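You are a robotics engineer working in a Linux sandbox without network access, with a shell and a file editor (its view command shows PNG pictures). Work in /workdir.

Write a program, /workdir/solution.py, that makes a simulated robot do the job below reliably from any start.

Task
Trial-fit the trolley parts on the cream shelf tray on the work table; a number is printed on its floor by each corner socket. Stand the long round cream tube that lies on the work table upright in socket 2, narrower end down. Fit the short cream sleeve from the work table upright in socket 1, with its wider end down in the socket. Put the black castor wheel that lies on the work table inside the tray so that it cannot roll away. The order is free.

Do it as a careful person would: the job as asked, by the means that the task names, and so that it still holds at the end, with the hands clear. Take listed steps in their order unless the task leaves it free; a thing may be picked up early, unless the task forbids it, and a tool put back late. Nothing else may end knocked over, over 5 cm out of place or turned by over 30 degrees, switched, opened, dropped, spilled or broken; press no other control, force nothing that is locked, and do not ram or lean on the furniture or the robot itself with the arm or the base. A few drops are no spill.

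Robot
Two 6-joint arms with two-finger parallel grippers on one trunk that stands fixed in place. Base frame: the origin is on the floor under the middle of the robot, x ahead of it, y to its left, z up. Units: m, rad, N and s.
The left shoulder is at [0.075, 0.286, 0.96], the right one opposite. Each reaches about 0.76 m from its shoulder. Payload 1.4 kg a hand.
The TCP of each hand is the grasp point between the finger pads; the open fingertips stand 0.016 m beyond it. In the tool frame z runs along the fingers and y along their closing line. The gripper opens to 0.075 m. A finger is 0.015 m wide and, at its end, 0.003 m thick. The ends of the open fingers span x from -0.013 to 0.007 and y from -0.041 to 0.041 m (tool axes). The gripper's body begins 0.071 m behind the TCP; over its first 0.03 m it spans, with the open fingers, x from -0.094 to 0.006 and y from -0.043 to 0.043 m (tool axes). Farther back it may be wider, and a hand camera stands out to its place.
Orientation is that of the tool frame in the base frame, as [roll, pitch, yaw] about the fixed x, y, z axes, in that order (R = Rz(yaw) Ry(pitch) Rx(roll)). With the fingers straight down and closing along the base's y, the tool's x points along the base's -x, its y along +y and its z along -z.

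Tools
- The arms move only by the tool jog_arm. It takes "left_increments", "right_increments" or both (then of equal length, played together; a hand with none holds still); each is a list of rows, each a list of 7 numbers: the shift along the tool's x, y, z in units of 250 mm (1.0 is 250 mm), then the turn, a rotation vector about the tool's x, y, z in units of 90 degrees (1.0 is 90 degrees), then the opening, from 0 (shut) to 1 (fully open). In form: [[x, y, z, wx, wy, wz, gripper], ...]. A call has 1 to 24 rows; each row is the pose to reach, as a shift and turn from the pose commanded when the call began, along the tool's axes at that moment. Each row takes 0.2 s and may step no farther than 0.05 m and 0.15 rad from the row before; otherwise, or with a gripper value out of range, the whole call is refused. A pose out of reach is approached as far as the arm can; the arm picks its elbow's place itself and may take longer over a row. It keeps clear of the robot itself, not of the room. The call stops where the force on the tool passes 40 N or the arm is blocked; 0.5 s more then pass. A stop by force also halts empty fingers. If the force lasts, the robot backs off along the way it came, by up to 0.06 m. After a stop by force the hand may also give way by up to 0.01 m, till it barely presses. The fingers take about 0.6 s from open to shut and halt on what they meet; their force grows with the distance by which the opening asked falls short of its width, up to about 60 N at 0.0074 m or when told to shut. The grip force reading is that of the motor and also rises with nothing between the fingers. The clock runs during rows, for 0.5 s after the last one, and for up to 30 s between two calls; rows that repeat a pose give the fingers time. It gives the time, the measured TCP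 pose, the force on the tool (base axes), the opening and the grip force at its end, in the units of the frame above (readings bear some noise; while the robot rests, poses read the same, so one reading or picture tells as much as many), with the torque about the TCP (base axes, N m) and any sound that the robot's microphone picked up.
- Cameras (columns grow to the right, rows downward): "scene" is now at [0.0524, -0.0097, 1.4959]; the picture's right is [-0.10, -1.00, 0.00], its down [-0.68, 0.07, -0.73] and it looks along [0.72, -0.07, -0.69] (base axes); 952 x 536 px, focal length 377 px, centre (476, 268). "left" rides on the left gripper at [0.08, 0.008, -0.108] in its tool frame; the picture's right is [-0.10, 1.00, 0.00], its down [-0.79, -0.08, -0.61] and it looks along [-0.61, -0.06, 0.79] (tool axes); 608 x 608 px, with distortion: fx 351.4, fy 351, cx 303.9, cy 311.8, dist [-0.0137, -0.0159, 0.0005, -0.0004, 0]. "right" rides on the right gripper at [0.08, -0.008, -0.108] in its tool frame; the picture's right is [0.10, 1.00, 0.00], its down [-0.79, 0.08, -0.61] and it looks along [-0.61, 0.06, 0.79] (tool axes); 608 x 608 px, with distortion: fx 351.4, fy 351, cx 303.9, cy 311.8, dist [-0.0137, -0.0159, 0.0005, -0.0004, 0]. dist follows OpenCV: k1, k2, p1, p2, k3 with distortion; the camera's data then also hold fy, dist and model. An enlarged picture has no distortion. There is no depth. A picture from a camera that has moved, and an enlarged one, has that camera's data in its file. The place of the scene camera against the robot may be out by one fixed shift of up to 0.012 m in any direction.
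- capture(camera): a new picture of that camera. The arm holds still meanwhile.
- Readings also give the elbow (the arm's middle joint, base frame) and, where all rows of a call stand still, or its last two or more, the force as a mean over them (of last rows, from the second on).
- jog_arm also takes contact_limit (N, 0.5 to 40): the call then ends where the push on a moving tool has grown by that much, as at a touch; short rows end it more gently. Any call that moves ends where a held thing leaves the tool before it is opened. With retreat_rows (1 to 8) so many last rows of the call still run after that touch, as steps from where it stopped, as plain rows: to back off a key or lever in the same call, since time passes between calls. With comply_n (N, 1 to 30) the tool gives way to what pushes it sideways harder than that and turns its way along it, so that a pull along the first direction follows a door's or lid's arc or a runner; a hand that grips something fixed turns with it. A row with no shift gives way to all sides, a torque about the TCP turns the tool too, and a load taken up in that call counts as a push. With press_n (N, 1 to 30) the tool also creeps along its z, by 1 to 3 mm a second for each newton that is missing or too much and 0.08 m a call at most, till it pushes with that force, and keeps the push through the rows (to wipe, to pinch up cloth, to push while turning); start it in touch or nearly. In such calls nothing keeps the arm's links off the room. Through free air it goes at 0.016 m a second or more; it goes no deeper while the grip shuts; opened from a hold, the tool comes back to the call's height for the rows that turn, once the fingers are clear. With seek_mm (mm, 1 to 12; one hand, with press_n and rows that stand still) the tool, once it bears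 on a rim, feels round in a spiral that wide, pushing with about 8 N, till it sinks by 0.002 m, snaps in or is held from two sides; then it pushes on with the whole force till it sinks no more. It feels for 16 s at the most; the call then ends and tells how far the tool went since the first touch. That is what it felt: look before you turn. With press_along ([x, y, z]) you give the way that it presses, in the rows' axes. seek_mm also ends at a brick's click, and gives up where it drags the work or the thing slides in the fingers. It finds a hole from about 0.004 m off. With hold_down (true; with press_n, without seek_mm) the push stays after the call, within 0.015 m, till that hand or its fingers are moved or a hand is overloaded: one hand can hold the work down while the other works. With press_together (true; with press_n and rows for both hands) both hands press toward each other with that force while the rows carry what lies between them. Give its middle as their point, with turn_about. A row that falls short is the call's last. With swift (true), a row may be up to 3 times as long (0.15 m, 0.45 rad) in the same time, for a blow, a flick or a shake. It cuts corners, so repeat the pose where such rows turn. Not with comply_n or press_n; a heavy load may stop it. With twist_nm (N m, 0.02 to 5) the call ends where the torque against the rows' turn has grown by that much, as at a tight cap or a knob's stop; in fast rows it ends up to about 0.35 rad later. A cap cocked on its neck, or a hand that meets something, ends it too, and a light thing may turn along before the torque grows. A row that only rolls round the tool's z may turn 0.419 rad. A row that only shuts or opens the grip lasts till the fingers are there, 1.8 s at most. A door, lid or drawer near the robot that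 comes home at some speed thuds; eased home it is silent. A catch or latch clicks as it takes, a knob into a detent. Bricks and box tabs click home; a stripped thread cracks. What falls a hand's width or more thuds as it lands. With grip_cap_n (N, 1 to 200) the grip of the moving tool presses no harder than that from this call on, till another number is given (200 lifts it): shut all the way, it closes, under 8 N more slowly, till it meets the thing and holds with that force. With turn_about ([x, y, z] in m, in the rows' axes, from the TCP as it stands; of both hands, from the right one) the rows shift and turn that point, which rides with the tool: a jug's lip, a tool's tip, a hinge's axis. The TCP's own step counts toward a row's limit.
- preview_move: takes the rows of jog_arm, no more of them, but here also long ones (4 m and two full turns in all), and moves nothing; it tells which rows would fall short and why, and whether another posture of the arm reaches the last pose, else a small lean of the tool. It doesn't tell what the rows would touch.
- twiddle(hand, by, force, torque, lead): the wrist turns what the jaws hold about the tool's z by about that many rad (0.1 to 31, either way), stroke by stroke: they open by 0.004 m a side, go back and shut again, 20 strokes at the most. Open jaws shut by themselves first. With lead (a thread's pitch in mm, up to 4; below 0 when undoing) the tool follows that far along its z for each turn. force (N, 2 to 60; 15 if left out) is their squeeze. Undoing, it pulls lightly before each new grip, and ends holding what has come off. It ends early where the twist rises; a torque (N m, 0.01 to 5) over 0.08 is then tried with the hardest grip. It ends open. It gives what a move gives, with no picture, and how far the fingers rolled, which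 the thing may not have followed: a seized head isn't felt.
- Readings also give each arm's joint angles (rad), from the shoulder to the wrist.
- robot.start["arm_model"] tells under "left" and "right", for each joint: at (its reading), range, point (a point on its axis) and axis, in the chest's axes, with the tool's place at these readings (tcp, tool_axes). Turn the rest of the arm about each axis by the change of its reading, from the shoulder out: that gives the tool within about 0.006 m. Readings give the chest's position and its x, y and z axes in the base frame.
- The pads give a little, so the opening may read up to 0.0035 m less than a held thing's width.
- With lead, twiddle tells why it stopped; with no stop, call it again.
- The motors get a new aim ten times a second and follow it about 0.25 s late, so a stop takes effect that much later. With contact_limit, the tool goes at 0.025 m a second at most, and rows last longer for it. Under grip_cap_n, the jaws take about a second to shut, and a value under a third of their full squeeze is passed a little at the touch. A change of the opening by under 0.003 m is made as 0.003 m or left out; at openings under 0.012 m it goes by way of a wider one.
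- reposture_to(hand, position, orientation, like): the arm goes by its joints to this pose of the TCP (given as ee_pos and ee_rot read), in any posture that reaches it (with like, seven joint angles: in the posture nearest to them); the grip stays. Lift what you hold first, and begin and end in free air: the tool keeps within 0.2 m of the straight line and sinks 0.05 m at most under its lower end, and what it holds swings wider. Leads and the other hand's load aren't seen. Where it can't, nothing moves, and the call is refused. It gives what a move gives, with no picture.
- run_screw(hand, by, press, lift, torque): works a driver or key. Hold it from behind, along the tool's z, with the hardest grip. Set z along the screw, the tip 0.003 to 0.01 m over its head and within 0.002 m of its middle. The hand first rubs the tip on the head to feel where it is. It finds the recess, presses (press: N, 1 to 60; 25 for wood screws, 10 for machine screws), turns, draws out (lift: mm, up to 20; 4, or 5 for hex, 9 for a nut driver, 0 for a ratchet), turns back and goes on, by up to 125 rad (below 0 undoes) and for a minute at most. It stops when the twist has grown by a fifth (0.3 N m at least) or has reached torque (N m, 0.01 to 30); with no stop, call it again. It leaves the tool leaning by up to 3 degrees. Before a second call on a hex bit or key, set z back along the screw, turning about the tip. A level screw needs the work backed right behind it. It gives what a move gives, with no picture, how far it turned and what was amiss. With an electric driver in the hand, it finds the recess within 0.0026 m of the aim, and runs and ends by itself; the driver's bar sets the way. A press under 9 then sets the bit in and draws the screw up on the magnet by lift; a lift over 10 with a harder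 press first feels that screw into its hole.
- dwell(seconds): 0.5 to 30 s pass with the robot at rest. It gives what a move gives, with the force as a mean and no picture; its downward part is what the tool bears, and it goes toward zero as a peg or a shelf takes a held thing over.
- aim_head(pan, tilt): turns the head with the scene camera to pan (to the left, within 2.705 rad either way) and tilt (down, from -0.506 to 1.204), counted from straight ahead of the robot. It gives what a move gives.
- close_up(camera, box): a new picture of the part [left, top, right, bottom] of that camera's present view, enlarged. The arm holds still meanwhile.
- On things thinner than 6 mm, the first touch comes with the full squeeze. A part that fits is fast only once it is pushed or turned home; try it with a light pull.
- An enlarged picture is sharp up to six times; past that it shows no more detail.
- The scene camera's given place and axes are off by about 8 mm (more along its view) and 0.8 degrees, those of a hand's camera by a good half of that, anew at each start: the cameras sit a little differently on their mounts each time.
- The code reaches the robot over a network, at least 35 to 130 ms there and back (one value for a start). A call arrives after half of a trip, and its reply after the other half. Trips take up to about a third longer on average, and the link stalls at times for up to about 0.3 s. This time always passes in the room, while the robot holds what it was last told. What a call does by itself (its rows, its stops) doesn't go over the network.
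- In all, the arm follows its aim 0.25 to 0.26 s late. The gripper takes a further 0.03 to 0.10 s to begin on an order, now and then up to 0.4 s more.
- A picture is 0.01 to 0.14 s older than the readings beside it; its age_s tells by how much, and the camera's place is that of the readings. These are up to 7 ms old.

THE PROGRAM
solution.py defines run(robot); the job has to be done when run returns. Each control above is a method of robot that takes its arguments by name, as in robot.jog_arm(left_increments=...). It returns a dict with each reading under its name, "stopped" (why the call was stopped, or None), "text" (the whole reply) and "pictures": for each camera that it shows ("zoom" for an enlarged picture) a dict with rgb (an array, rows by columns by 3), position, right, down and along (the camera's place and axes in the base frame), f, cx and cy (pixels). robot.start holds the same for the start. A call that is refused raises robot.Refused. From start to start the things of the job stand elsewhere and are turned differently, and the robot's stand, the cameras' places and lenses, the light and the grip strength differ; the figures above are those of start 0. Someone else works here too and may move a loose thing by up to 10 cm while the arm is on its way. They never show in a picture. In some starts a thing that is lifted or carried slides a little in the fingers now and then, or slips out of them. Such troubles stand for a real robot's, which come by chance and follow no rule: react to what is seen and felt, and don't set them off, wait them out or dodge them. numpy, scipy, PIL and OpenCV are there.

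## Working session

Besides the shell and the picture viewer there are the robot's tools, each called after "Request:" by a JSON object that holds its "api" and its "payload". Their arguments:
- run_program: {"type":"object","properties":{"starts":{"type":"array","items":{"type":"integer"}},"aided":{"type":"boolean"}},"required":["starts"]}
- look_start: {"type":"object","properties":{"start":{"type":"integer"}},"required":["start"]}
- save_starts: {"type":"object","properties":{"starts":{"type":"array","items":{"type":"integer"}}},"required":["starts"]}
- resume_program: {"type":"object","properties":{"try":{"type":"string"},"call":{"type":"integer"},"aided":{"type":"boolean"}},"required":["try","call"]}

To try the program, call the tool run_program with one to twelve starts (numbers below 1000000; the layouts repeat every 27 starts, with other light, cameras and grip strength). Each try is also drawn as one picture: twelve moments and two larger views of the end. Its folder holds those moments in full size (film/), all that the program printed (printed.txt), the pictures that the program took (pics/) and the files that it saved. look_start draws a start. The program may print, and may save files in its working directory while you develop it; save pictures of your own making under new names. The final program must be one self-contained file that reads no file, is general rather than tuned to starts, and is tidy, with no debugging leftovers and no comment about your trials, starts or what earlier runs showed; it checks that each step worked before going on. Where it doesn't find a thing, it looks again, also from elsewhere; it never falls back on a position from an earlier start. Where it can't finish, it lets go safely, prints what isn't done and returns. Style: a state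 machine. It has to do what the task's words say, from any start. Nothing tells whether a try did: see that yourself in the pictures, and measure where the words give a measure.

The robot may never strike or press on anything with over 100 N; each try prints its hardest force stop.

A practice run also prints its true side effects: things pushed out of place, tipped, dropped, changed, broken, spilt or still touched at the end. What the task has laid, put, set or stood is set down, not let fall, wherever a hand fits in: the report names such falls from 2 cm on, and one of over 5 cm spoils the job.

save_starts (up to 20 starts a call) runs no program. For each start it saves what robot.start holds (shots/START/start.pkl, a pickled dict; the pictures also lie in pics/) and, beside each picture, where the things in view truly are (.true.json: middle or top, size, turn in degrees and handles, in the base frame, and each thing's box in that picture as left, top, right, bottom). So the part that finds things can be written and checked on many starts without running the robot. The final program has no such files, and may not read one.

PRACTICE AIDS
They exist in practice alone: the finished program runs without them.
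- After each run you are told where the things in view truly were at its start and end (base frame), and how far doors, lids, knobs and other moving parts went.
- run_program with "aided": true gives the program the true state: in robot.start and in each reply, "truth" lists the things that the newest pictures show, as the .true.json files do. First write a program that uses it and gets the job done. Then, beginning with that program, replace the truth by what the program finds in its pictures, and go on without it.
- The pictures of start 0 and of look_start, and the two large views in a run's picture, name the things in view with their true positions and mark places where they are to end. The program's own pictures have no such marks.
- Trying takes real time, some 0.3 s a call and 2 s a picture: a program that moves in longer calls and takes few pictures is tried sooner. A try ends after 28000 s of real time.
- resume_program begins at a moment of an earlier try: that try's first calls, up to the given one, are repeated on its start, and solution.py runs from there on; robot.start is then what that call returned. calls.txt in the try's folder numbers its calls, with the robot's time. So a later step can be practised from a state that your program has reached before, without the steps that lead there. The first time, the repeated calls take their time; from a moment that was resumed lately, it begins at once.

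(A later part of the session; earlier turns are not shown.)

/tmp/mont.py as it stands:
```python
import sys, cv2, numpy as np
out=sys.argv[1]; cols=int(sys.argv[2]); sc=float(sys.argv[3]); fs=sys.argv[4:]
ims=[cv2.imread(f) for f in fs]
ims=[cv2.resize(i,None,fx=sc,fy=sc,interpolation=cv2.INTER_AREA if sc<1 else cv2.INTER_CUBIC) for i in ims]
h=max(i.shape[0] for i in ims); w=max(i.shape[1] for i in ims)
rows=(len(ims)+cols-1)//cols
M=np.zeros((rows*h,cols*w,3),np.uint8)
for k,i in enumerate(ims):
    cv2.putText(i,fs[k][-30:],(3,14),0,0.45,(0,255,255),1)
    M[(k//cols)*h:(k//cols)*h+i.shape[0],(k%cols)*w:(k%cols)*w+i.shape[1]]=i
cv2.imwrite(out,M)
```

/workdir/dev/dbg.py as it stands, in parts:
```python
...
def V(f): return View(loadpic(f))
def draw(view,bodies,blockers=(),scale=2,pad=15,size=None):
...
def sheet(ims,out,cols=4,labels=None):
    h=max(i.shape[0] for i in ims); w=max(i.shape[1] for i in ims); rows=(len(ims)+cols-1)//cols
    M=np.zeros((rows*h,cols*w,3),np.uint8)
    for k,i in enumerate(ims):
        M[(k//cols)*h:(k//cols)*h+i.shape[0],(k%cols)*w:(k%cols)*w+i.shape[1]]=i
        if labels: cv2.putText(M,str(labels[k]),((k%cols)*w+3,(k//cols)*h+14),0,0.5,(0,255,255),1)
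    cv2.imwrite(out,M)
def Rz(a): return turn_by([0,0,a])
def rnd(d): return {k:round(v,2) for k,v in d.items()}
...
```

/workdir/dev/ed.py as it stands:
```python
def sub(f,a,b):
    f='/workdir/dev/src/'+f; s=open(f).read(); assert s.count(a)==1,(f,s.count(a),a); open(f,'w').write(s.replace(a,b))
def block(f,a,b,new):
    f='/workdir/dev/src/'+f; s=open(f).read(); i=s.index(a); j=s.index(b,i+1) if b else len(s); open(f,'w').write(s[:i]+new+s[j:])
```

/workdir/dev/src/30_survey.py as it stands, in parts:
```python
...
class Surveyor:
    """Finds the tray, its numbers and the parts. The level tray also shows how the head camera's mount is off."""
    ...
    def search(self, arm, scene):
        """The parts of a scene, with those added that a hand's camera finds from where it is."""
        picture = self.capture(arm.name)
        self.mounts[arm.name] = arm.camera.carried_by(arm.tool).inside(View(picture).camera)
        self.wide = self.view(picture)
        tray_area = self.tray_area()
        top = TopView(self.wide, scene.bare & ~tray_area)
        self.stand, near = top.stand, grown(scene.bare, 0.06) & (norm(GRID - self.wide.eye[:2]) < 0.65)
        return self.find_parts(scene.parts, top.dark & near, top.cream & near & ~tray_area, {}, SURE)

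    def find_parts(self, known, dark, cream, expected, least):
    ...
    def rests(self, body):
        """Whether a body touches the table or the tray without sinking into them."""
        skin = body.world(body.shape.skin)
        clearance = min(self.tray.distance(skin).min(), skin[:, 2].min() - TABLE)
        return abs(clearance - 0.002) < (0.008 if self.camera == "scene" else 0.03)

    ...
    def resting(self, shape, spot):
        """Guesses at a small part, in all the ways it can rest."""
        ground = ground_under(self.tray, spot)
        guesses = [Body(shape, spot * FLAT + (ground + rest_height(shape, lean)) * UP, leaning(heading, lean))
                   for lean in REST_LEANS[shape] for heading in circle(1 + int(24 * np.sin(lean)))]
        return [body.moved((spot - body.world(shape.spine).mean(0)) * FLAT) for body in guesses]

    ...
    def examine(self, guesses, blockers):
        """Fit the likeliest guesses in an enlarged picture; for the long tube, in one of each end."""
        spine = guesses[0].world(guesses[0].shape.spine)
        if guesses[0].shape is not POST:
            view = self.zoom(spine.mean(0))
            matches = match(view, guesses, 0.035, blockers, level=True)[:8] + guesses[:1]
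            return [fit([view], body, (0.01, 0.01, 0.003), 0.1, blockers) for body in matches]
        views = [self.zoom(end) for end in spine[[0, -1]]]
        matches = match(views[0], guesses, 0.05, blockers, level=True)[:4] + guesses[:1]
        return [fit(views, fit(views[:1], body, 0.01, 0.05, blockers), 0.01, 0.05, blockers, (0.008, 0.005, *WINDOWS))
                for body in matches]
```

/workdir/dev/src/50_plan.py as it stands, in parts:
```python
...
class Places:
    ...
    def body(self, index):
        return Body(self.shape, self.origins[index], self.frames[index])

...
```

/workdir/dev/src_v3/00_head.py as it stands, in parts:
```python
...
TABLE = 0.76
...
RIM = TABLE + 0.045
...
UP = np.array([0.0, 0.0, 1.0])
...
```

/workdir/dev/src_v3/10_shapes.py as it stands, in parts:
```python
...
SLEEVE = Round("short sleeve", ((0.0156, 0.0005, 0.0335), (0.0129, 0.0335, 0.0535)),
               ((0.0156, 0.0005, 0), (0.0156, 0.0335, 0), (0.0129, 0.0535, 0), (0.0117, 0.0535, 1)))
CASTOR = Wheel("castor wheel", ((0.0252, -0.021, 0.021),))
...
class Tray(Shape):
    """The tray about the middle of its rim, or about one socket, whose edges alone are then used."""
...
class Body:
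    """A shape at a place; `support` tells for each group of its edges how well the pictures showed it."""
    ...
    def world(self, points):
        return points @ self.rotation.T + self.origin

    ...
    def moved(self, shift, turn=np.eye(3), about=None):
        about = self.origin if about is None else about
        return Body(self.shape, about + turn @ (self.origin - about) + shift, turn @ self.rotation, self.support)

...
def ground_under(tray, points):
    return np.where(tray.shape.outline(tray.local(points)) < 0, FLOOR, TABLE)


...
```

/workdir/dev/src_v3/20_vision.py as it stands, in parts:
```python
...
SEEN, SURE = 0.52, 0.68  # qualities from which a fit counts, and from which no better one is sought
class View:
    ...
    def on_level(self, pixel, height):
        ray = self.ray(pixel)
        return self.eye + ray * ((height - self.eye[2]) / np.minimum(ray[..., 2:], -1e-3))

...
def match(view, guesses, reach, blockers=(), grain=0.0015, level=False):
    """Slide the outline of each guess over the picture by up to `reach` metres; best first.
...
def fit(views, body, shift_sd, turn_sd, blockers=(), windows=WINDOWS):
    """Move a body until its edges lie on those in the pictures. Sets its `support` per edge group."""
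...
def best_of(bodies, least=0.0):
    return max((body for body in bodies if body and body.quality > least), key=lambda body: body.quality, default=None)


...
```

Request:
{"api": "run_program", "payload": {"starts": [3008,3035,3021,3024], "aided": true}}

```text
start 3008: the program ran to its end; ended at 397 s after 282 calls; force stops 0; side effects: none; picture: runs/050_start3008/film.png
truly, at the start (base frame, m): trolley post middle [0.552, -0.371, 0.777], turned -124.0 degrees; shelf tray socket number 2 top [0.434, 0.01, 0.785], turned -116.0 degrees; castor middle [0.396, -0.385, 0.768], turned 140.0 degrees; shelf tray top [0.731, 0.047, 0.771], turned -116.0 degrees; short sleeve middle [0.402, 0.41, 0.787], turned 30.0 degrees; castor wheel middle [0.373, -0.402, 0.799], turned to 57.9 degrees (shut 0.0, open 360.0); castor wheel middle [0.363, -0.409, 0.778], turned to 58.6 degrees (shut 0.0, open 360.0); castor swivel middle [0.374, -0.4, 0.784], turned to -8.3 degrees (shut 0.0, open 360.0)
truly, at the end (base frame, m): trolley post middle [0.434, 0.013, 0.955], turned 52.0 degrees; shelf tray socket number 2 top [0.434, 0.013, 0.785], turned -117.0 degrees; castor middle [0.607, 0.063, 0.792], turned 157.0 degrees; short sleeve middle [0.583, 0.308, 0.811], turned 15.0 degrees; shelf tray socket number 1 top [0.583, 0.308, 0.785], turned -117.0 degrees
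truly, parts that move: castor wheel turns from 0 (shut) to 360 (open) degrees: 57.9 at the start, 57.9 to 58.6 on the way, 57.9 at the end; castor swivel turns from 0 (shut) to 360 (open) degrees: -8.3 at the start, -8.5 to -8.3 on the way, -8.4 at the end; castor wheel turns from 0 (shut) to 360 (open) degrees: 58.5 at the start, 58 to 58.5 on the way, 58 at the end; castor wheel turns from 0 (shut) to 360 (open) degrees: 58.5 at the start, 58 to 58.5 on the way, 58 at the end; castor wheel turns from 0 (shut) to 360 (open) degrees: 58.5 at the start, 58 to 58.5 on the way, 58 at the end; castor wheel turns from 0 (shut) to 360 (open) degrees: 58.5 at the start, 58 to 58.5 on the way, 58 at the end; castor wheel turns from 0 (shut) to 360 (open) degrees: 58.5 at the start, 58 to 58.5 on the way, 58 at the end; castor wheel turns from 0 (shut) to 360 (open) degrees: 58.5 at the start, 58 to 58.5 on the way, 58 at the end
Not done: castor wheel.

start 3035: the program ran to its end; ended at 392 s after 279 calls; force stops 0; side effects: none; picture: runs/050_start3035/film.png
truly, at the start (base frame, m): trolley post middle [0.552, -0.371, 0.777], turned -124.0 degrees; shelf tray socket number 2 top [0.434, 0.01, 0.785], turned -116.0 degrees; castor middle [0.396, -0.385, 0.768], turned 140.0 degrees; shelf tray top [0.731, 0.047, 0.771], turned -116.0 degrees; short sleeve middle [0.402, 0.41, 0.787], turned 30.0 degrees; shelf tray socket number 1 top [0.58, 0.306, 0.785], turned -116.0 degrees; castor wheel middle [0.373, -0.402, 0.799], turned to 57.9 degrees (shut 0.0, open 360.0); castor wheel middle [0.363, -0.409, 0.778], turned to 58.6 degrees (shut 0.0, open 360.0); castor swivel middle [0.374, -0.4, 0.784], turned to -8.3 degrees (shut 0.0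, open 360.0)
truly, at the end (base frame, m): trolley post middle [0.434, 0.016, 0.955], turned 64.0 degrees; shelf tray socket number 2 top [0.434, 0.016, 0.785], turned -117.0 degrees; short sleeve middle [0.583, 0.31, 0.811], turned 4.0 degrees; shelf tray socket number 1 top [0.583, 0.31, 0.785], turned -117.0 degrees
truly, parts that move: castor wheel turns from 0 (shut) to 360 (open) degrees: 57.9 at the start, 57.9 to 58.6 on the way, 57.9 at the end; castor swivel turns from 0 (shut) to 360 (open) degrees: -8.3 at the start, -8.6 to -8.3 on the way, -8.5 at the end; castor wheel turns from 0 (shut) to 360 (open) degrees: 58.4 at the start, 57.9 to 58.4 on the way, 57.9 at the end; castor wheel turns from 0 (shut) to 360 (open) degrees: 58.2 at the start, 57.9 to 58.2 on the way, 57.9 at the end; castor wheel turns from 0 (shut) to 360 (open) degrees: 58.2 at the start, 57.9 to 58.2 on the way, 57.9 at the end; castor wheel turns from 0 (shut) to 360 (open) degrees: 58.2 at the start, 57.9 to 58.2 on the way, 57.9 at the end; castor wheel turns from 0 (shut) to 360 (open) degrees: 58.2 at the start, 57.9 to 58.2 on the way, 57.9 at the end; castor wheel turns from 0 (shut) to 360 (open) degrees: 58.2 at the start, 57.9 to 58.2 on the way, 57.9 at the end
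Not done: castor wheel.

start 3021: the program ran to its end; ended at 696 s after 510 calls; force stops 0; side effects: none; picture: runs/050_start3021/film.png
truly, at the start (base frame, m): trolley post middle [0.652, -0.013, 0.777], turned -79.0 degrees; castor middle [0.552, -0.133, 0.768], turned -175.0 degrees; shelf tray top [0.506, 0.363, 0.771], turned 125.0 degrees; shelf tray socket number 1 top [0.805, 0.37, 0.785], turned 125.0 degrees; shelf tray middle [0.506, 0.363, 0.783], turned 125.0 degrees; castor wheel middle [0.548, -0.162, 0.799], turned to 57.9 degrees (shut 0.0, open 360.0); castor wheel middle [0.545, -0.174, 0.778], turned to 58.6 degrees (shut 0.0, open 360.0); castor swivel middle [0.547, -0.159, 0.784], turned to -8.3 degrees (shut 0.0, open 360.0)
truly, at the end (base frame, m): trolley post middle [0.62, 0.633, 0.955], turned 59.0 degrees; shelf tray socket number 2 top [0.62, 0.633, 0.785], turned 123.0 degrees; castor middle [0.403, 0.292, 0.792], turned 176.0 degrees; shelf tray top [0.502, 0.358, 0.771], turned 123.0 degrees; short sleeve middle [0.801, 0.357, 0.811], turned 135.0 degrees; shelf tray socket number 1 top [0.801, 0.357, 0.785], turned 123.0 degrees
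truly, parts that move: castor wheel turns from 0 (shut) to 360 (open) degrees: 57.9 at the start, 57.9 to 58.6 on the way, 57.9 at the end; castor swivel turns from 0 (shut) to 360 (open) degrees: -8.3 at the start, -8.3 to -8 on the way, -8.1 at the end; castor wheel turns from 0 (shut) to 360 (open) degrees: 57.9 at the start, 57.9 to 57.9 on the way, 57.9 at the end; castor wheel turns from 0 (shut) to 360 (open) degrees: 57.8 at the start, 57.8 to 57.8 on the way, 57.8 at the end; castor wheel turns from 0 (shut) to 360 (open) degrees: 57.8 at the start, 57.8 to 57.8 on the way, 57.8 at the end; castor wheel turns from 0 (shut) to 360 (open) degrees: 57.8 at the start, 57.8 to 57.8 on the way, 57.8 at the end; castor wheel turns from 0 (shut) to 360 (open) degrees: 57.8 at the start, 57.8 to 57.8 on the way, 57.8 at the end; castor wheel turns from 0 (shut) to 360 (open) degrees: 57.8 at the start, 57.8 to 57.8 on the way, 57.8 at the end
pick: the long tube left the fingers
pick: the long tube left the fingers
pick: the long tube left the fingers
All three parts are in place.

start 3024: the program ran to its end; ended at 324 s after 192 calls; force stops 0; side effects: none; picture: runs/050_start3024/film.png
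truly, at the start (base frame, m): trolley post middle [0.652, -0.371, 0.777], turned -124.0 degrees; shelf tray socket number 2 top [0.468, -0.212, 0.785], turned -90.0 degrees; castor middle [0.496, -0.385, 0.768], turned 140.0 degrees; shelf tray top [0.718, -0.047, 0.771], turned -90.0 degrees; short sleeve middle [0.629, 0.238, 0.787], turned 75.0 degrees; shelf tray socket number 1 top [0.468, 0.118, 0.785], turned -90.0 degrees; castor wheel middle [0.473, -0.402, 0.799], turned to 57.9 degrees (shut 0.0, open 360.0); castor wheel middle [0.463, -0.409, 0.778], turned to 58.6 degrees (shut 0.0, open 360.0); castor swivel middle [0.474, -0.4, 0.784], turned to -8.3 degrees (shut 0.0, open 360.0)
truly, at the end (base frame, m): trolley post middle [0.469, -0.213, 0.955], turned -23.0 degrees; shelf tray socket number 2 top [0.469, -0.213, 0.785], turned -90.0 degrees; castor middle [0.617, -0.093, 0.792], turned 130.0 degrees; shelf tray top [0.719, -0.048, 0.771], turned -90.0 degrees; short sleeve middle [0.469, 0.117, 0.811], turned 54.0 degrees; shelf tray socket number 1 top [0.469, 0.117, 0.785], turned -90.0 degrees
truly, parts that move: castor wheel turns from 0 (shut) to 360 (open) degrees: 57.9 at the start, 57.9 to 58.6 on the way, 57.9 at the end; castor swivel turns from 0 (shut) to 360 (open) degrees: -8.3 at the start, -8.3 to -8.3 on the way, -8.3 at the end; castor wheel turns from 0 (shut) to 360 (open) degrees: 60.5 at the start, 58.2 to 60.5 on the way, 58.2 at the end; castor wheel turns from 0 (shut) to 360 (open) degrees: 59.4 at the start, 58.2 to 59.4 on the way, 58.2 at the end; castor wheel turns from 0 (shut) to 360 (open) degrees: 59.4 at the start, 58.2 to 59.4 on the way, 58.2 at the end; castor wheel turns from 0 (shut) to 360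 (open) degrees: 59.4 at the start, 58.2 to 59.4 on the way, 58.2 at the end; castor wheel turns from 0 (shut) to 360 (open) degrees: 59.4 at the start, 58.2 to 59.4 on the way, 58.2 at the end; castor wheel turns from 0 (shut) to 360 (open) degrees: 59.4 at the start, 58.2 to 59.4 on the way, 58.2 at the end
All three parts are in place.
```

```bash
cd /workdir; for s in 3008 3035; do echo == $s; awk '/== SEARCH/{p=1} p' runs/050_start$s/log.txt | grep -v 'jog' | cut -c1-150 | head -48; done; ls runs/050_start3008/pics | grep -v json | awk -F_ '$1>=240' | grep -v zoom | tr '\n' ' '
```

```text
== 3008
[242] == SEARCH
[245].    cand castor wheel [(0.16, np.True_), (0.12, np.True_)]
[246].    cand castor wheel [(0.2, np.True_), (0.19, np.True_)]
[249].    cand castor wheel [(0.42, np.True_), (0.36, np.True_)]
[250].    cand castor wheel [(0.43, np.True_), (0.43, np.True_)]
[251].    cand castor wheel [(0.42, np.True_), (0.41, np.True_)]
[252].    cand castor wheel [(0.45, np.True_), (0.4, np.True_)]
[253].    cand castor wheel [(0.44, np.True_), (0.43, np.True_)]
[257].    cand castor wheel [(0.35, np.True_), (0.35, np.True_)]
[258].    cand castor wheel [(0.44, np.True_), (0.41, np.True_)]
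[259].    cand castor wheel [(0.26, np.True_), (0.26, np.True_)]
[260].    cand castor wheel [(0.4, np.True_), (0.38, np.True_)]
[261].    cand castor wheel [(0.45, np.True_), (0.3, np.True_)]
[266].    cand castor wheel [(0.49, np.True_), (0.47, np.True_)]
[267].    cand castor wheel [(0.53, np.True_), (0.5, np.True_)]
[268].    cand castor wheel [(0.27, np.True_), (0.26, np.True_)]
[269].    cand castor wheel [(0.37, np.True_), (0.33, np.True_)]
[270].    cand castor wheel [(0.43, np.True_), (0.3, np.True_)]
[276].    cand castor wheel [(0.45, np.True_), (0.44, np.True_)]
[277].    cand castor wheel [(0.59, np.True_), (0.53, np.True_)]
[278].    cand castor wheel [(0.47, np.True_), (0.45, np.True_)]
[279].    cand castor wheel [(0.34, np.True_), (0.33, np.True_)]
[280].    cand castor wheel [(0.51, np.True_), (0.46, np.True_)]
[282] tray [739.4, 46.2, 805.0] 63.0 0.74 {3: 0, 4: 1, 1: 2, 2: 3} from home [1.4, 0.8, 0.0] -0.3 true [0.732, 0.048, 0.771]
[282]    castor wheel NOT FOUND {'name': 'castor wheel', 'centre': [0.579, 0.033, 0.804], 'moves': 'turns', 'axis': [0.0, 0.0, 1.0], 'pivot': [0.579, 
[282]    short sleeve [590.1, 306.9, 811.8] q 0.72 lean 0.6 head 34.3 err [7.1, -1.1, 0.8] 0 DONE [-1.5, 0.2, -20.2]
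[282]    trolley post [441.9, 13.3, 955.0] q 0.78 lean 0.4 head 13.5 err [7.9, 0.3, -0.0] 0 DONE [-1.0, 0.6, -20.0]
[282] == CHOOSE
[282] == FINISH
== 3035
[240] == SEARCH
[242].    cand castor wheel [(0.35, np.True_), (0.33, np.True_)]
[244].    cand castor wheel [(0.24, np.True_), (0.17, np.True_)]
[247].    cand castor wheel [(0.55, np.True_), (0.51, np.True_)]
[248].    cand castor wheel [(0.41, np.True_), (0.37, np.True_)]
[249].    cand castor wheel [(0.45, np.True_), (0.42, np.True_)]
[250].    cand castor wheel [(0.28, np.True_), (0.28, np.True_)]
[251].    cand castor wheel [(0.42, np.True_), (0.41, np.True_)]
[255].    cand castor wheel [(0.38, np.True_), (0.35, np.True_)]
[256].    cand castor wheel [(0.41, np.True_), (0.27, np.True_)]
[257].    cand castor wheel [(0.43, np.True_), (0.34, np.True_)]
[258].    cand castor wheel [(0.31, np.True_), (0.25, np.True_)]
[259].    cand castor wheel [(0.46, np.True_), (0.3, np.True_)]
[264].    cand castor wheel [(0.5, np.True_), (0.32, np.True_)]
[265].    cand castor wheel [(0.43, np.True_), (0.35, np.True_)]
[266].    cand castor wheel [(0.31, np.True_), (0.3, np.True_)]
[267].    cand castor wheel [(0.29, np.True_), (0.28, np.True_)]
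[268].    cand castor wheel [(0.29, np.True_), (0.26, np.True_)]
[274].    cand castor wheel [(0.45, np.True_), (0.44, np.True_)]
[275].    cand castor wheel [(0.46, np.True_), (0.41, np.True_)]
[276].    cand castor wheel [(0.27, np.True_), (0.27, np.True_)]
[277].    cand castor wheel [(0.43, np.True_), (0.42, np.True_)]
[277].    cand castor wheel [(0.3, np.True_), (0.28, np.True_)]
[279] tray [733.0, 58.0, 805.0] 63.0 0.72 {3: 0, 4: 1, 1: 2, 2: 3} from home [1.0, 2.8, 0.0] -0.5 true [0.731, 0.05, 0.771]
[279]    castor wheel NOT FOUND {'name': 'castor wheel', 'centre': [0.607, 0.03, 0.78], 'moves': 'turns', 'axis': [0.0, 0.0, 1.0], 'pivot': [0.607, 0.
[279]    short sleeve [584.0, 318.3, 811.5] q 0.74 lean 0.5 head 35.4 err [1.0, 8.3, 0.5] 0 DONE [-1.2, -0.2, -20.5]
[279]    trolley post [436.1, 24.6, 957.9] q 0.7 lean 0.8 head 3.0 err [2.1, 8.6, 2.9] 0 DONE [-1.8, 0.2, -17.1]
[279] == CHOOSE
[279] == FINISH
242_scene.png 254_scene.png 266_scene.png 276_left.png 277_right.png 281_left.png 290_right.png 299_left.png 310_right.png 
```

```bash
cd /workdir; grep -n 'move long\|TROUBLE\|off 0.0 \|held\|trolley post \[' runs/050_start3021/log.txt | cut -c1-160 | tail -42
```

```text
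90:[86]   off 0.0 [0.2, 0.8, -2.5] [0.1, 0.4, 0.2]
185:[183]    trolley post [582.8, -29.1, 777.6] q 0.81 lean 90.2 head 11.4 err [-4.2, -1.1, -0.4] 90  [-194.2, -703.6, -26.7]
191:[186]    trolley post [582.8, -29.1, 777.6] q 0.81 lean 90.2 head 11.4 err [-4.2, -1.1, -0.4] 90  [-194.2, -703.6, -26.7]
271:[268]    trolley post [582.6, -29.1, 777.8] q 0.81 lean 90.2 head 11.4 err [-4.4, -1.1, -0.2] 90  [-312.8, -595.3, -26.5]
277:[271]    trolley post [582.6, -29.1, 777.8] q 0.81 lean 90.2 head 11.4 err [-4.4, -1.1, -0.2] 90  [-312.8, -595.3, -26.5]
294:[281]   off 0.0 [-2.8, 2.3, -0.1] [0.1, -0.1, 0.0]
298:[284]   off 0.0 [-0.3, 0.7, -0.9] [0.5, -0.4, -0.1]
301:[287]   held (0.74, [37.0, 0.4, 35.7], [-0.2, 0.4, 0.3]) 0.0252
311:[293]   held (0.84, [37.1, 0.2, 35.4], [0.1, -1.4, -0.2]) 0.0252
316:[296]   held (0.83, [37.1, 0.2, 35.3], [0.0, -0.0, -0.0]) 0.0252
320:[299]   held (0.82, [37.2, 0.2, 35.2], [-0.1, 0.5, 0.1]) 0.0252
349:[322]    trolley post [582.6, -29.1, 777.8] q 0.81 lean 90.2 head 11.4 err [-4.4, -1.1, -0.2] 90  [-312.3, -594.5, -26.5]
351:[322] move long tube PICK right [0.15 0.   2.09 0.2  0.  ] [250.0, 70.0, 777.5] [0.0, -0.2, -11.4] False
366:[332]   off 0.0 [0.7, -1.4, 0.8] [-0.2, -0.1, 0.1]
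369:[335]   held (0.74, [131.8, -0.3, -72.2], [0.0, -0.0, 0.0]) 0.034
373:[337]   held (0.75, [131.8, -0.3, -72.2], [-0.0, -0.0, -0.0]) 0.034
406:[362]    trolley post [424.9, 80.3, 775.0] q 0.76 lean 89.8 head 0.3 err [-4.1, -1.7, -3.0] 90  [-473.3, -452.7, -30.5]
408:[362] move long tube PICK left [0.06 0.   1.22 0.   1.  ] [728.2, 532.0, 785.0] [0.3, -89.8, -0.3] True
420:[370]   off 0.0 [0.0, -0.2, -2.3] [-0.1, -0.3, 0.0]
422:[372] TEXT stopped in row 7 (left hand): the held thing left the tool; the commanded pose is now the measured one
424:[372] TROUBLE the long tube left the fingers
439:[387]    trolley post [419.5, 85.8, 774.7] q 0.78 lean 89.8 head 0.3 err [-3.5, -1.2, -3.3] 90  [-478.7, -447.2, -30.9]
441:[387] move long tube PICK left [0.06 0.   1.22 0.   1.  ] [728.2, 532.0, 785.0] [0.3, -89.8, -0.3] True
454:[396]   off 0.0 [-0.6, 0.3, 0.4] [0.2, 0.2, -0.0]
456:[398] TEXT stopped in row 7 (left hand): the held thing left the tool; the commanded pose is now the measured one
458:[398] TROUBLE the long tube left the fingers
473:[413]    trolley post [413.9, 90.4, 775.2] q 0.78 lean 89.8 head -0.1 err [-4.1, -1.6, -2.8] 90  [-484.3, -441.4, -30.3]
475:[413] move long tube PICK left [0.06 0.   1.22 0.   1.  ] [728.2, 532.0, 785.0] [-0.0, -89.8, 0.0] True
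487:[421]   off 0.0 [0.2, -0.7, 1.8] [0.4, 0.1, 0.3]
489:[423] TEXT stopped in row 8 (left hand): the held thing left the tool; the commanded pose is now the measured one
491:[423] TROUBLE the long tube left the fingers
506:[438]    trolley post [401.3, 85.5, 775.3] q 0.78 lean 89.8 head -0.2 err [-3.7, -1.5, -2.7] 90  [-496.8, -446.0, -30.2]
508:[438] move long tube PICK left [0.06 0.   1.22 0.   1.  ] [728.2, 532.0, 785.0] [-0.1, -89.8, 0.1] True
521:[447]   off 0.0 [-0.1, -1.0, -1.2] [0.1, 0.0, -0.1]
524:[450]   held (0.88, [57.1, 0.2, 26.5], [-0.0, -0.2, 0.0]) 0.034
533:[455]   held (0.9, [57.1, 0.0, 26.2], [0.0, -0.2, -0.1]) 0.034
538:[458]   held (0.9, [57.1, 0.1, 26.2], [-0.0, 0.0, 0.1]) 0.034
542:[461]   held (0.89, [57.1, 0.1, 26.1], [0.0, 0.3, -0.0]) 0.034
546:[464]   held (0.89, [57.1, 0.1, 26.1], [0.0, 0.1, -0.0]) 0.034
550:[467]   held (0.86, [57.1, 0.1, 25.9], [0.0, 0.0, -0.0]) 0.034
578:[488]    trolley post [729.1, 530.1, 955.0] q 0.97 lean 0.5 head -142.7 err [-8.9, -1.9, -0.0] 0 DONE [-0.8, -0.6, -20.0]
605:[510]    trolley post [611.2, 630.5, 955.0] q 0.97 lean 0.5 head -132.4 err [-8.8, -2.5, -0.0] 0 DONE [-0.8, -0.9, -20.0]
```

```bash
cd /workdir; sed -n 403,426p runs/050_start3021/log.txt | cut -c1-170; sed -n 454,458p runs/050_start3021/log.txt | cut -c1-170;  sed -n 487,491p runs/050_start3021/log.txt | cut -c1-170;  sed -n 521,524p runs/050_start3021/log.txt | cut -c1-170; ls runs/050_start3021/pics | grep -v json | awk -F_ '$1>=395 && $1<540' | grep -v zoom | tr '\n' ' '; grep -n "left the tool" runs/*/log.txt | sed 's/the commanded.*//' | cut -c6-110 | tail -32
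```

```text
[362] tray [483.7, 358.9, 805.0] -88.1 0.79 {3: 0, 4: 1, 1: 2, 2: 3} from home [-16.7, -3.4, 0.0] -33.2 true [0.49, 0.36, 0.771]
[362]    castor wheel [327.4, 329.9, 799.3] q 0.78 lean 0.6 head 37.5 err [-7.6, -4.1, 7.3] None DONE 
[362]    short sleeve [738.8, 202.1, 811.4] q 0.68 lean 0.6 head 17.0 err [-5.2, 0.1, 0.4] 0 DONE [-0.3, -0.1, -20.6]
[362]    trolley post [424.9, 80.3, 775.0] q 0.76 lean 89.8 head 0.3 err [-4.1, -1.7, -3.0] 90  [-473.3, -452.7, -30.5]
[362] == CHOOSE
[362] move long tube PICK left [0.06 0.   1.22 0.   1.  ] [728.2, 532.0, 785.0] [0.3, -89.8, -0.3] True
[362] == PICK
[363].    jog 24 [240.7, -10.5, -41.1] miss [-4.1, -1.4, 0.3] [-0.8, 1.4, -0.2]
[364].    jog 24 [151.6, -229.8, -60.7] miss [-2.0, 1.5, 1.1] [-1.0, 1.0, 0.1]
[365].    jog 19 [-53.6, -221.3, -56.5] miss [0.7, 1.8, 3.7] [-4.3, 3.3, 0.2]
[366]   sight Round (0.9, [0.8, -3.2, -3.3], [-0.0, 0.1, 0.0])
[366]   off 0.08 [-0.0, -5.0, 0.6] [0.2, 0.2, -0.4]
[367].    jog 5 [-15.4, -5.1, -42.9] miss [3.5, -2.0, 2.7] [-1.2, 0.7, 2.0]
[368]   sight Round (0.93, [0.5, -0.9, 0.2], [-0.0, -0.1, 0.1])
[368]   off 0.035 [2.9, 1.0, 3.7] [0.2, 0.1, 0.1]
[369].    jog 5 [-15.9, 0.9, -35.4] miss [-0.8, -0.2, -2.1] [0.3, -0.2, -0.6]
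[370]   sight Round (0.88, [-0.0, -0.5, 0.1], [0.0, -0.2, -0.1])
[370]   off 0.0 [0.0, -0.2, -2.3] [-0.1, -0.3, 0.0]
[371].    jog 1 [0.0, 0.0, 0.0] miss [-0.2, -0.3, -0.2] [0.9, 0.8, 1.2]
[372] TEXT stopped in row 7 (left hand): the held thing left the tool; the commanded pose is now the measured one
[372].    jog 8 [0.0, 0.0, 80.0] miss [-3.3, 2.8, -19.5] [0.5, 0.7, -2.7]
[372] TROUBLE the long tube left the fingers
[372] == RECOVER
[373].    jog 1 [0.0, 0.0, 0.0] miss [0.1, 0.5, -0.4] [-2.0, 0.7, -0.5]
[396]   off 0.0 [-0.6, 0.3, 0.4] [0.2, 0.2, -0.0]
[397].    jog 1 [0.0, 0.0, 0.0] miss [-1.2, 0.5, -0.9] [-2.6, 2.2, 1.8]
[398] TEXT stopped in row 7 (left hand): the held thing left the tool; the commanded pose is now the measured one
[398].    jog 8 [0.0, 0.0, 80.0] miss [-2.4, 2.3, -18.1] [0.4, -0.4, -0.2]
[398] TROUBLE the long tube left the fingers
[421]   off 0.0 [0.2, -0.7, 1.8] [0.4, 0.1, 0.3]
[422].    jog 1 [0.0, 0.0, 0.0] miss [-0.1, 0.0, 0.0] [0.7, -0.1, 1.8]
[423] TEXT stopped in row 8 (left hand): the held thing left the tool; the commanded pose is now the measured one
[423].    jog 8 [0.0, 0.0, 80.0] miss [-3.3, 1.8, -9.6] [0.2, 0.9, -3.2]
[423] TROUBLE the long tube left the fingers
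[447]   off 0.0 [-0.1, -1.0, -1.2] [0.1, 0.0, -0.1]
[448].    jog 1 [0.0, 0.0, 0.0] miss [-0.6, 0.5, -0.4] [1.4, -0.1, 1.4]
[449].    jog 8 [0.0, 0.0, 80.0] miss [-3.9, 1.6, -9.3] [1.5, 0.2, -2.6]
[450]   held (0.88, [57.1, 0.2, 26.5], [-0.0, -0.2, 0.0]) 0.034
400_left.png 402_left.png 405_left.png 416_scene.png 427_left.png 429_left.png 433_left.png 443_scene.png 454_left.png 456_left.png 458_left.png 469_scene.png 480_left.png 482_left.png 485_left.png 489_left.png 494_left.png 496_left.png 499_left.png 502_left.png 505_left.png 510_left.png 513_left.png 515_left.png 517_left.png 523_scene.png 533_left.png 025_start80/log.txt:385:[289] TEXT stopped in row 8 (left hand): the held thing left the tool; 
025_start80/log.txt:476:[357] TEXT stopped in row 8 (left hand): the held thing left the tool; 
027_start114/log.txt:160:[119] TEXT stopped in row 7 (right hand): the held thing left the tool; 
027_start114/log.txt:261:[190] TEXT stopped in row 13 (right hand): the held thing left the tool; 
027_start124/log.txt:273:[205] TEXT stopped in row 4 (left hand): the held thing left the tool; 
027_start131/log.txt:159:[117] TEXT stopped in row 21 (right hand): the held thing left the tool; 
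027_start134/log.txt:318:[230] TEXT stopped in row 8 (left hand): the held thing left the tool; 
028_start114/log.txt:83:[67] TEXT stopped in row 15 (right hand): the held thing left the tool; 
028_start9/log.txt:38:[30] TEXT stopped in row 6 (right hand): the held thing left the tool; 
029_start108/log.txt:214:[158] TEXT stopped in row 8 (right hand): the held thing left the tool; 
029_start13/log.txt:412:[312] TEXT stopped in row 7 (left hand): the held thing left the tool; 
029_start134/log.txt:275:[203] TEXT stopped in row 8 (left hand): the held thing left the tool; 
029_start134/log.txt:314:[231] TEXT stopped in row 7 (right hand): the held thing left the tool; 
030_start107/log.txt:34:[26] TEXT stopped in row 16 (right hand): the held thing left the tool; 
030_start85/log.txt:36:[28] TEXT stopped in row 8 (right hand): the held thing left the tool; 
030_start85/log.txt:194:[145] TEXT stopped in row 7 (right hand): the held thing left the tool; 
030_start85/log.txt:234:[175] TEXT stopped in row 19 (right hand): the held thing left the tool; 
030_start85/log.txt:267:[199] TEXT stopped in row 8 (right hand): the held thing left the tool; 
030_start85/log.txt:354:[263] TEXT stopped in row 5 (right hand): the held thing left the tool; 
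035_start1012/log.txt:248:[184] TEXT stopped in row 6 (right hand): the held thing left the tool; 
035_start1012/log.txt:291:[215] TEXT stopped in row 7 (right hand): the held thing left the tool; 
036_start1012/log.txt:189:[141] TEXT stopped in row 6 (right hand): the held thing left the tool; 
039_start1012/log.txt:619:[547] TEXT stopped in row 18 (left hand): the held thing left the tool; 
041_start2005/log.txt:392:[298] TEXT stopped in row 6 (left hand): the held thing left the tool; 
041_start2005/log.txt:552:[417] TEXT stopped in row 10 (left hand): the held thing left the tool; 
041_start2005/log.txt:586:[442] TEXT stopped in row 6 (left hand): the held thing left the tool; 
048_start1025/log.txt:343:[249] TEXT stopped in row 8 (left hand): the held thing left the tool; 
049_start3003/log.txt:298:[216] TEXT stopped in row 12 (right hand): the held thing left the tool; 
049_start3016/log.txt:395:[288] TEXT stopped in row 8 (left hand): the held thing left the tool; 
050_start3021/log.txt:422:[372] TEXT stopped in row 7 (left hand): the held thing left the tool; 
050_start3021/log.txt:456:[398] TEXT stopped in row 7 (left hand): the held thing left the tool; 
050_start3021/log.txt:489:[423] TEXT stopped in row 8 (left hand): the held thing left the tool; 
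```

```bash
cd /workdir; python /tmp/mont.py /tmp/m.png 3 0.8 runs/050_start3008/pics/{276_left,277_right,281_left,290_right,299_left,310_right}.png
```

```text
(no output)
```

View /tmp/m.png

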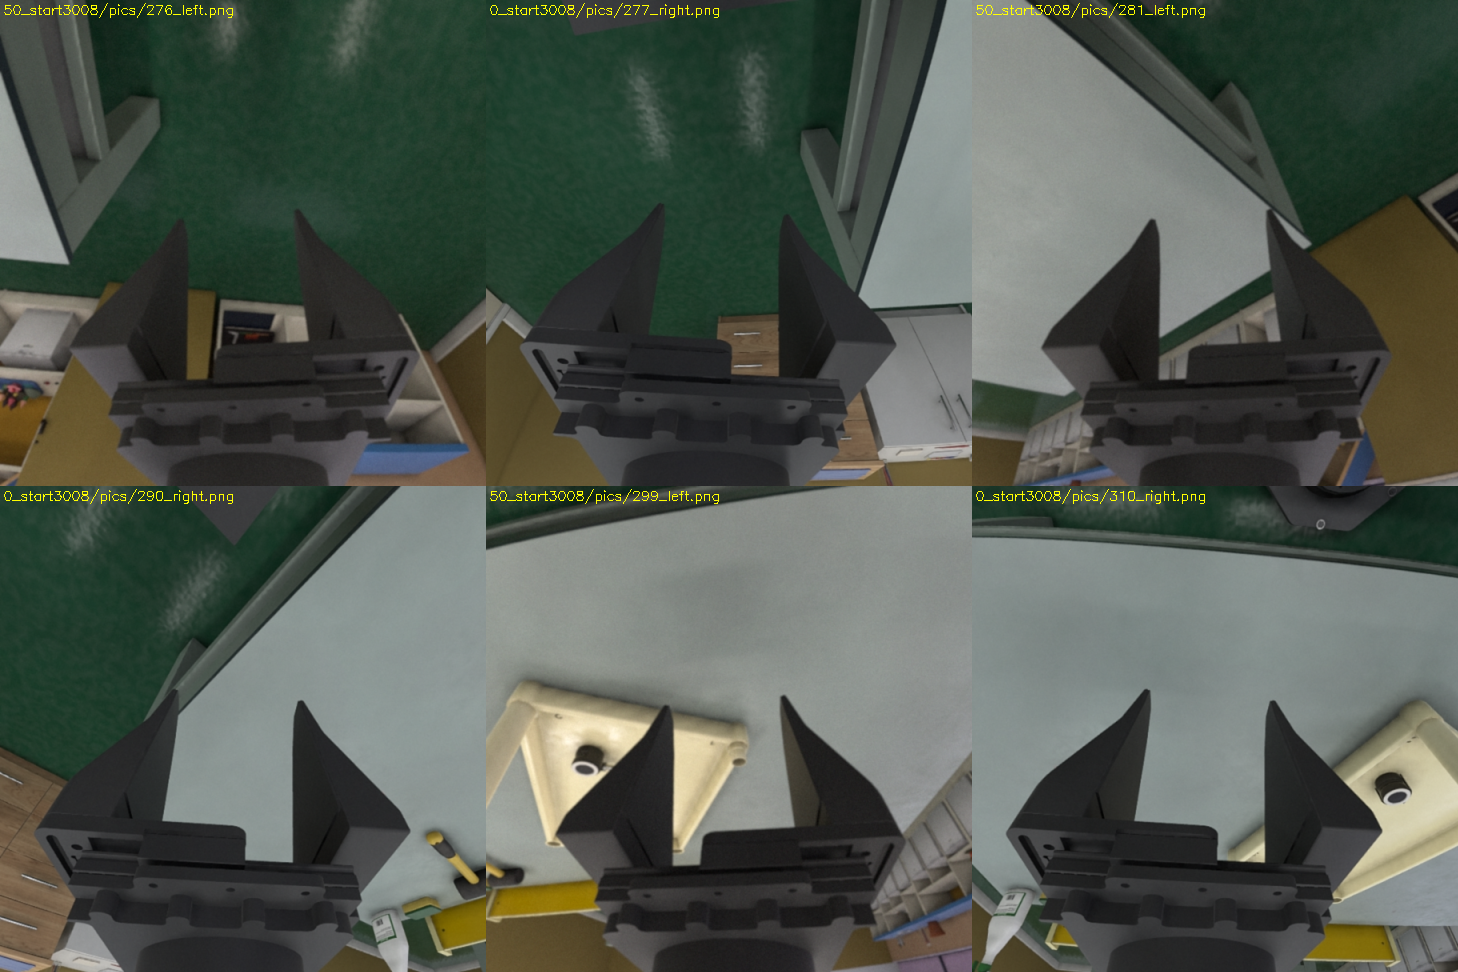

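```bash
cd /workdir; ls runs/050_start3008/pics | grep -v json | awk -F_ '$1>=299' | tr '\n' ' '; python /tmp/mont.py /tmp/m.png 5 0.45 $(ls runs/050_start3008/pics/*zoom.png | awk -F/ '{split($NF,a,"_"); if (a[1]>=299) print}')
```

```text
299_left.png 300_zoom.png 301_zoom.png 302_zoom.png 303_zoom.png 304_zoom.png 310_right.png 311_zoom.png 312_zoom.png 313_zoom.png 314_zoom.png 315_zoom.png 
```

View /tmp/m.png

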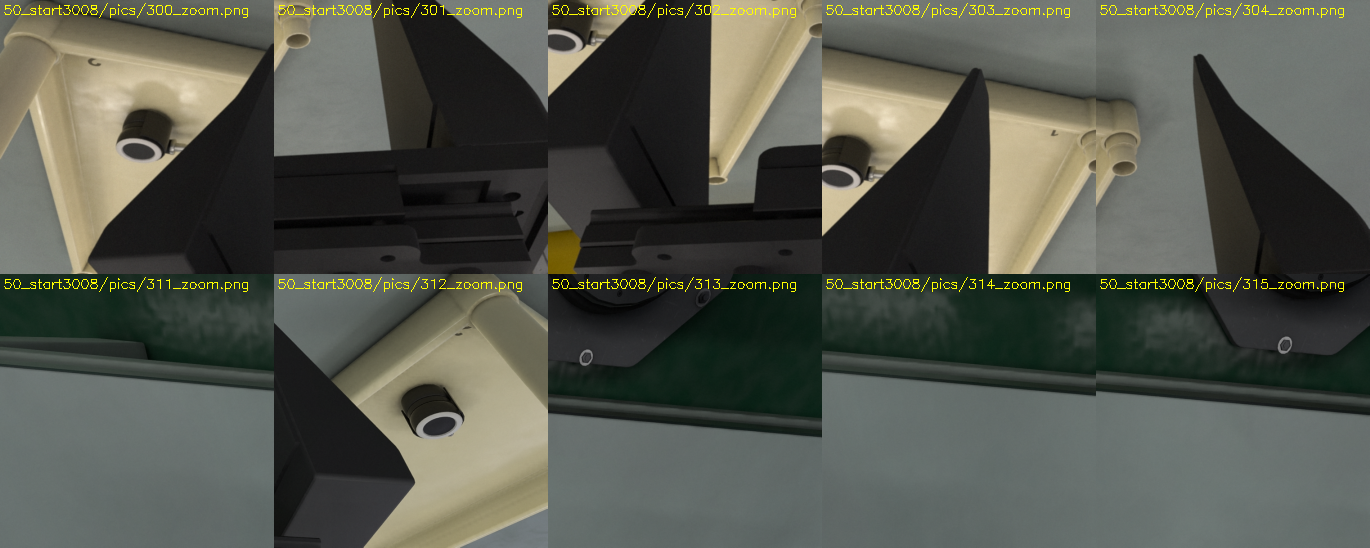

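```bash
cd /workdir/dev; cat > t39.py <<'E'
from dbg import *
ims=[];lab=[]
for run,n,px in (('050_start3008',300,(320,300)),('050_start3008',312,(350,305))):
    v=V(f'{run}/pics/{n}_zoom'); S=Surveyor(None,[]); S.tray=Body(Tray(),np.array([.739,.046,RIM]),Rz(np.radians(63)))
    spot=v.on_level(np.array(px,float),TABLE+.02); print('spot',spot)
    g=S.resting(CASTOR,spot)
    for name,sd,gs,lvl,bl in (('now',(0.01,0.01,0.003),g,True,[S.tray]),('noblock',(0.01,0.01,0.003),g,True,[]),('loose',0.03,g,True,[S.tray]),('loose nb',0.03,g,True,[]),
                        ('depths',0.01,[b.moved(d*(spot-v.eye)) for b in g for d in (0,-.07,.07)],False,[])):
        ms=match(v,gs,0.035,bl,level=lvl)[:8]+gs[:1]
        b=best_of(fit([v],m,sd,0.1,bl) for m in ms); print(name,round(b.quality,2),b.origin,round(np.degrees(b.lean)),rnd(b.support))
        ims.append(draw(v,[b],size=260)); lab.append(name)
sheet(ims,'/tmp/m.png',5,lab)
E
python t39.py
```

```text
spot [0.5669 0.0235 0.78  ]
now 0.47 [0.5569 0.035  0.7909] 2 {0: 0.55, 1: 0.3, 2: 0.5, 3: 0.38, 4: 0.62}
noblock 0.47 [0.5569 0.035  0.7909] 2 {0: 0.55, 1: 0.3, 2: 0.5, 3: 0.38, 4: 0.62}
loose 0.65 [0.5806 0.0149 0.769 ] 2 {1: 0.89, 2: 0.58, 3: 0.44, 4: 0.67}
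loose nb 0.51 [0.5703 0.0241 0.7779] 11 {0: 0.8, 1: 0.43, 2: 0.82, 3: 0.12, 4: 0.39}
depths 0.61 [0.5836 0.0118 0.7657] 4 {0: 0.63, 1: 0.63, 2: 0.66, 3: 0.48, 4: 0.65}
spot [0.6461 0.0912 0.78  ]
now 0.63 [0.6152 0.0626 0.7998] 1 {0: 0.79, 1: 0.9, 2: 0.73, 3: 0.43, 4: 0.29}
noblock 0.63 [0.6152 0.0626 0.7998] 1 {0: 0.79, 1: 0.9, 2: 0.73, 3: 0.43, 4: 0.29}
loose 0.85 [0.5938 0.0417 0.8199] 6 {0: 0.65, 1: 0.96, 2: 0.92, 3: 0.78, 4: 0.93}
loose nb 0.85 [0.5938 0.0417 0.8199] 6 {0: 0.65, 1: 0.96, 2: 0.92, 3: 0.78, 4: 0.93}
depths 0.84 [0.5951 0.0428 0.819 ] 6 {0: 0.67, 1: 0.94, 2: 0.9, 3: 0.78, 4: 0.92}
```

View /tmp/m.png

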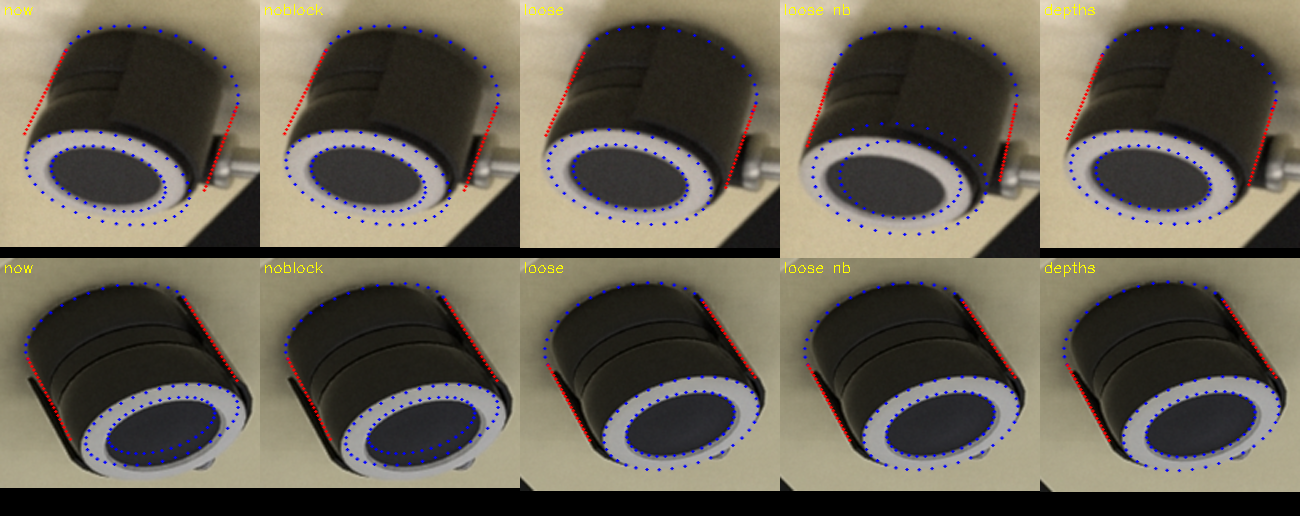

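```bash
cd /workdir/dev; python - <<'E'
from ed import *
sub('30_survey.py','''            return [fit([view], body, (0.01, 0.01, 0.003), 0.1, blockers) for body in matches]
''','''            spread = (0.01, 0.01, 0.003) if self.camera == "scene" else 0.03
            return [fit([view], body, spread, 0.1, blockers) for body in matches]
''')
sub('30_survey.py','''        return self.find_parts(scene.parts, top.dark & near, top.cream & near & ~tray_area, {}, SURE)
''','''        parts = self.find_parts(scene.parts, top.dark & near, top.cream & near & ~tray_area, {}, SURE)
        return {shape: scene.parts.get(shape) or self.grounded(body) for shape, body in parts.items()}

    def grounded(self, body):
        """A body put on the ground under it. A hand is turned from its readings, so its camera misjudges heights."""
        skin = body.world(body.shape.skin)
        return body.moved((ground_under(self.tray, skin) - skin[:, 2]).max() * UP)
''')
E
./build.sh; cat > t40.py <<'E'
from dbg import *
import os,re
for run in sys.argv[1:]:
    fs=sorted(glob.glob(f'/workdir/runs/{run}/pics/*.png')); cam=None; out=[]
    last=max(i for i,f in enumerate(fs) if 'scene' in f)
    for f in fs[last:]:
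        k=f.split('_')[-1][:-4]
        if k!='zoom': cam=k; continue
        if cam=='scene': continue
        v=V(f); S=Surveyor(None,[]); S.tray=Body(Tray(),np.array([.736,.05,RIM]),Rz(np.radians(63))); S.camera=cam; S.zoom=lambda p:v
        spot=v.on_level(v.size/2,TABLE+.02); r=[]
        for sh in (CASTOR,SLEEVE):
            b=best_of(x for x in S.examine(S.resting(sh,spot),[S.tray]) if S.rests(x))
            r.append(f'{b.quality:.2f}'+(f'@{S.grounded(b).origin.round(3)}' if b.quality>.6 else '') if b else '-')
        out.append(os.path.basename(f)[:3]+':'+'/'.join(r))
    print(run,' '.join(out))
E
python t40.py 050_start3008 & python t40.py 050_start3035; wait
```

```text
2096 ../solution.py
050_start3035 274:0.57/0.35 276:0.52/0.23 279:0.41/0.37 280:0.47/0.45 281:0.50/0.44 282:0.28/0.50 283:0.47/0.44 288:0.26/0.37 289:0.41/0.25 290:0.49/0.35 291:0.29/0.21 292:0.46/0.30 297:0.41/0.41 298:0.43/0.46 299:0.33/0.41 300:0.30/0.54 301:0.30/0.44 308:0.35/0.31 309:0.30/0.29 310:0.24/0.24 311:0.69@[0.63  0.049 0.795]/0.51
050_start3008 278:0.08/0.31 279:0.45/0.25 282:0.40/0.46 283:0.35/0.34 284:0.42/0.45 285:0.45/0.38 286:0.44/0.47 291:0.41/0.38 292:0.44/0.36 293:0.28/0.42 294:0.28/0.30 295:0.46/0.34 300:0.50/0.53 301:0.50/0.46 302:0.27/0.49 303:0.33/0.44 304:0.43/0.48 311:0.30/0.32 312:0.85@[0.594 0.042 0.795]/0.52 313:0.33/0.29 314:0.27/0.28 315:0.30/0.39
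```

```bash
cd /workdir; ls runs/050_start3035/pics | grep -v json | awk -F_ '$1>=296' | tr '\n' ' '; python /tmp/mont.py /tmp/m.png 6 0.4 $(ls runs/050_start3035/pics/*.png | awk -F/ '{split($NF,a,"_"); if (a[1]>=296) print}')
```

```text
296_left.png 297_zoom.png 298_zoom.png 299_zoom.png 300_zoom.png 301_zoom.png 307_right.png 308_zoom.png 309_zoom.png 310_zoom.png 311_zoom.png 
```

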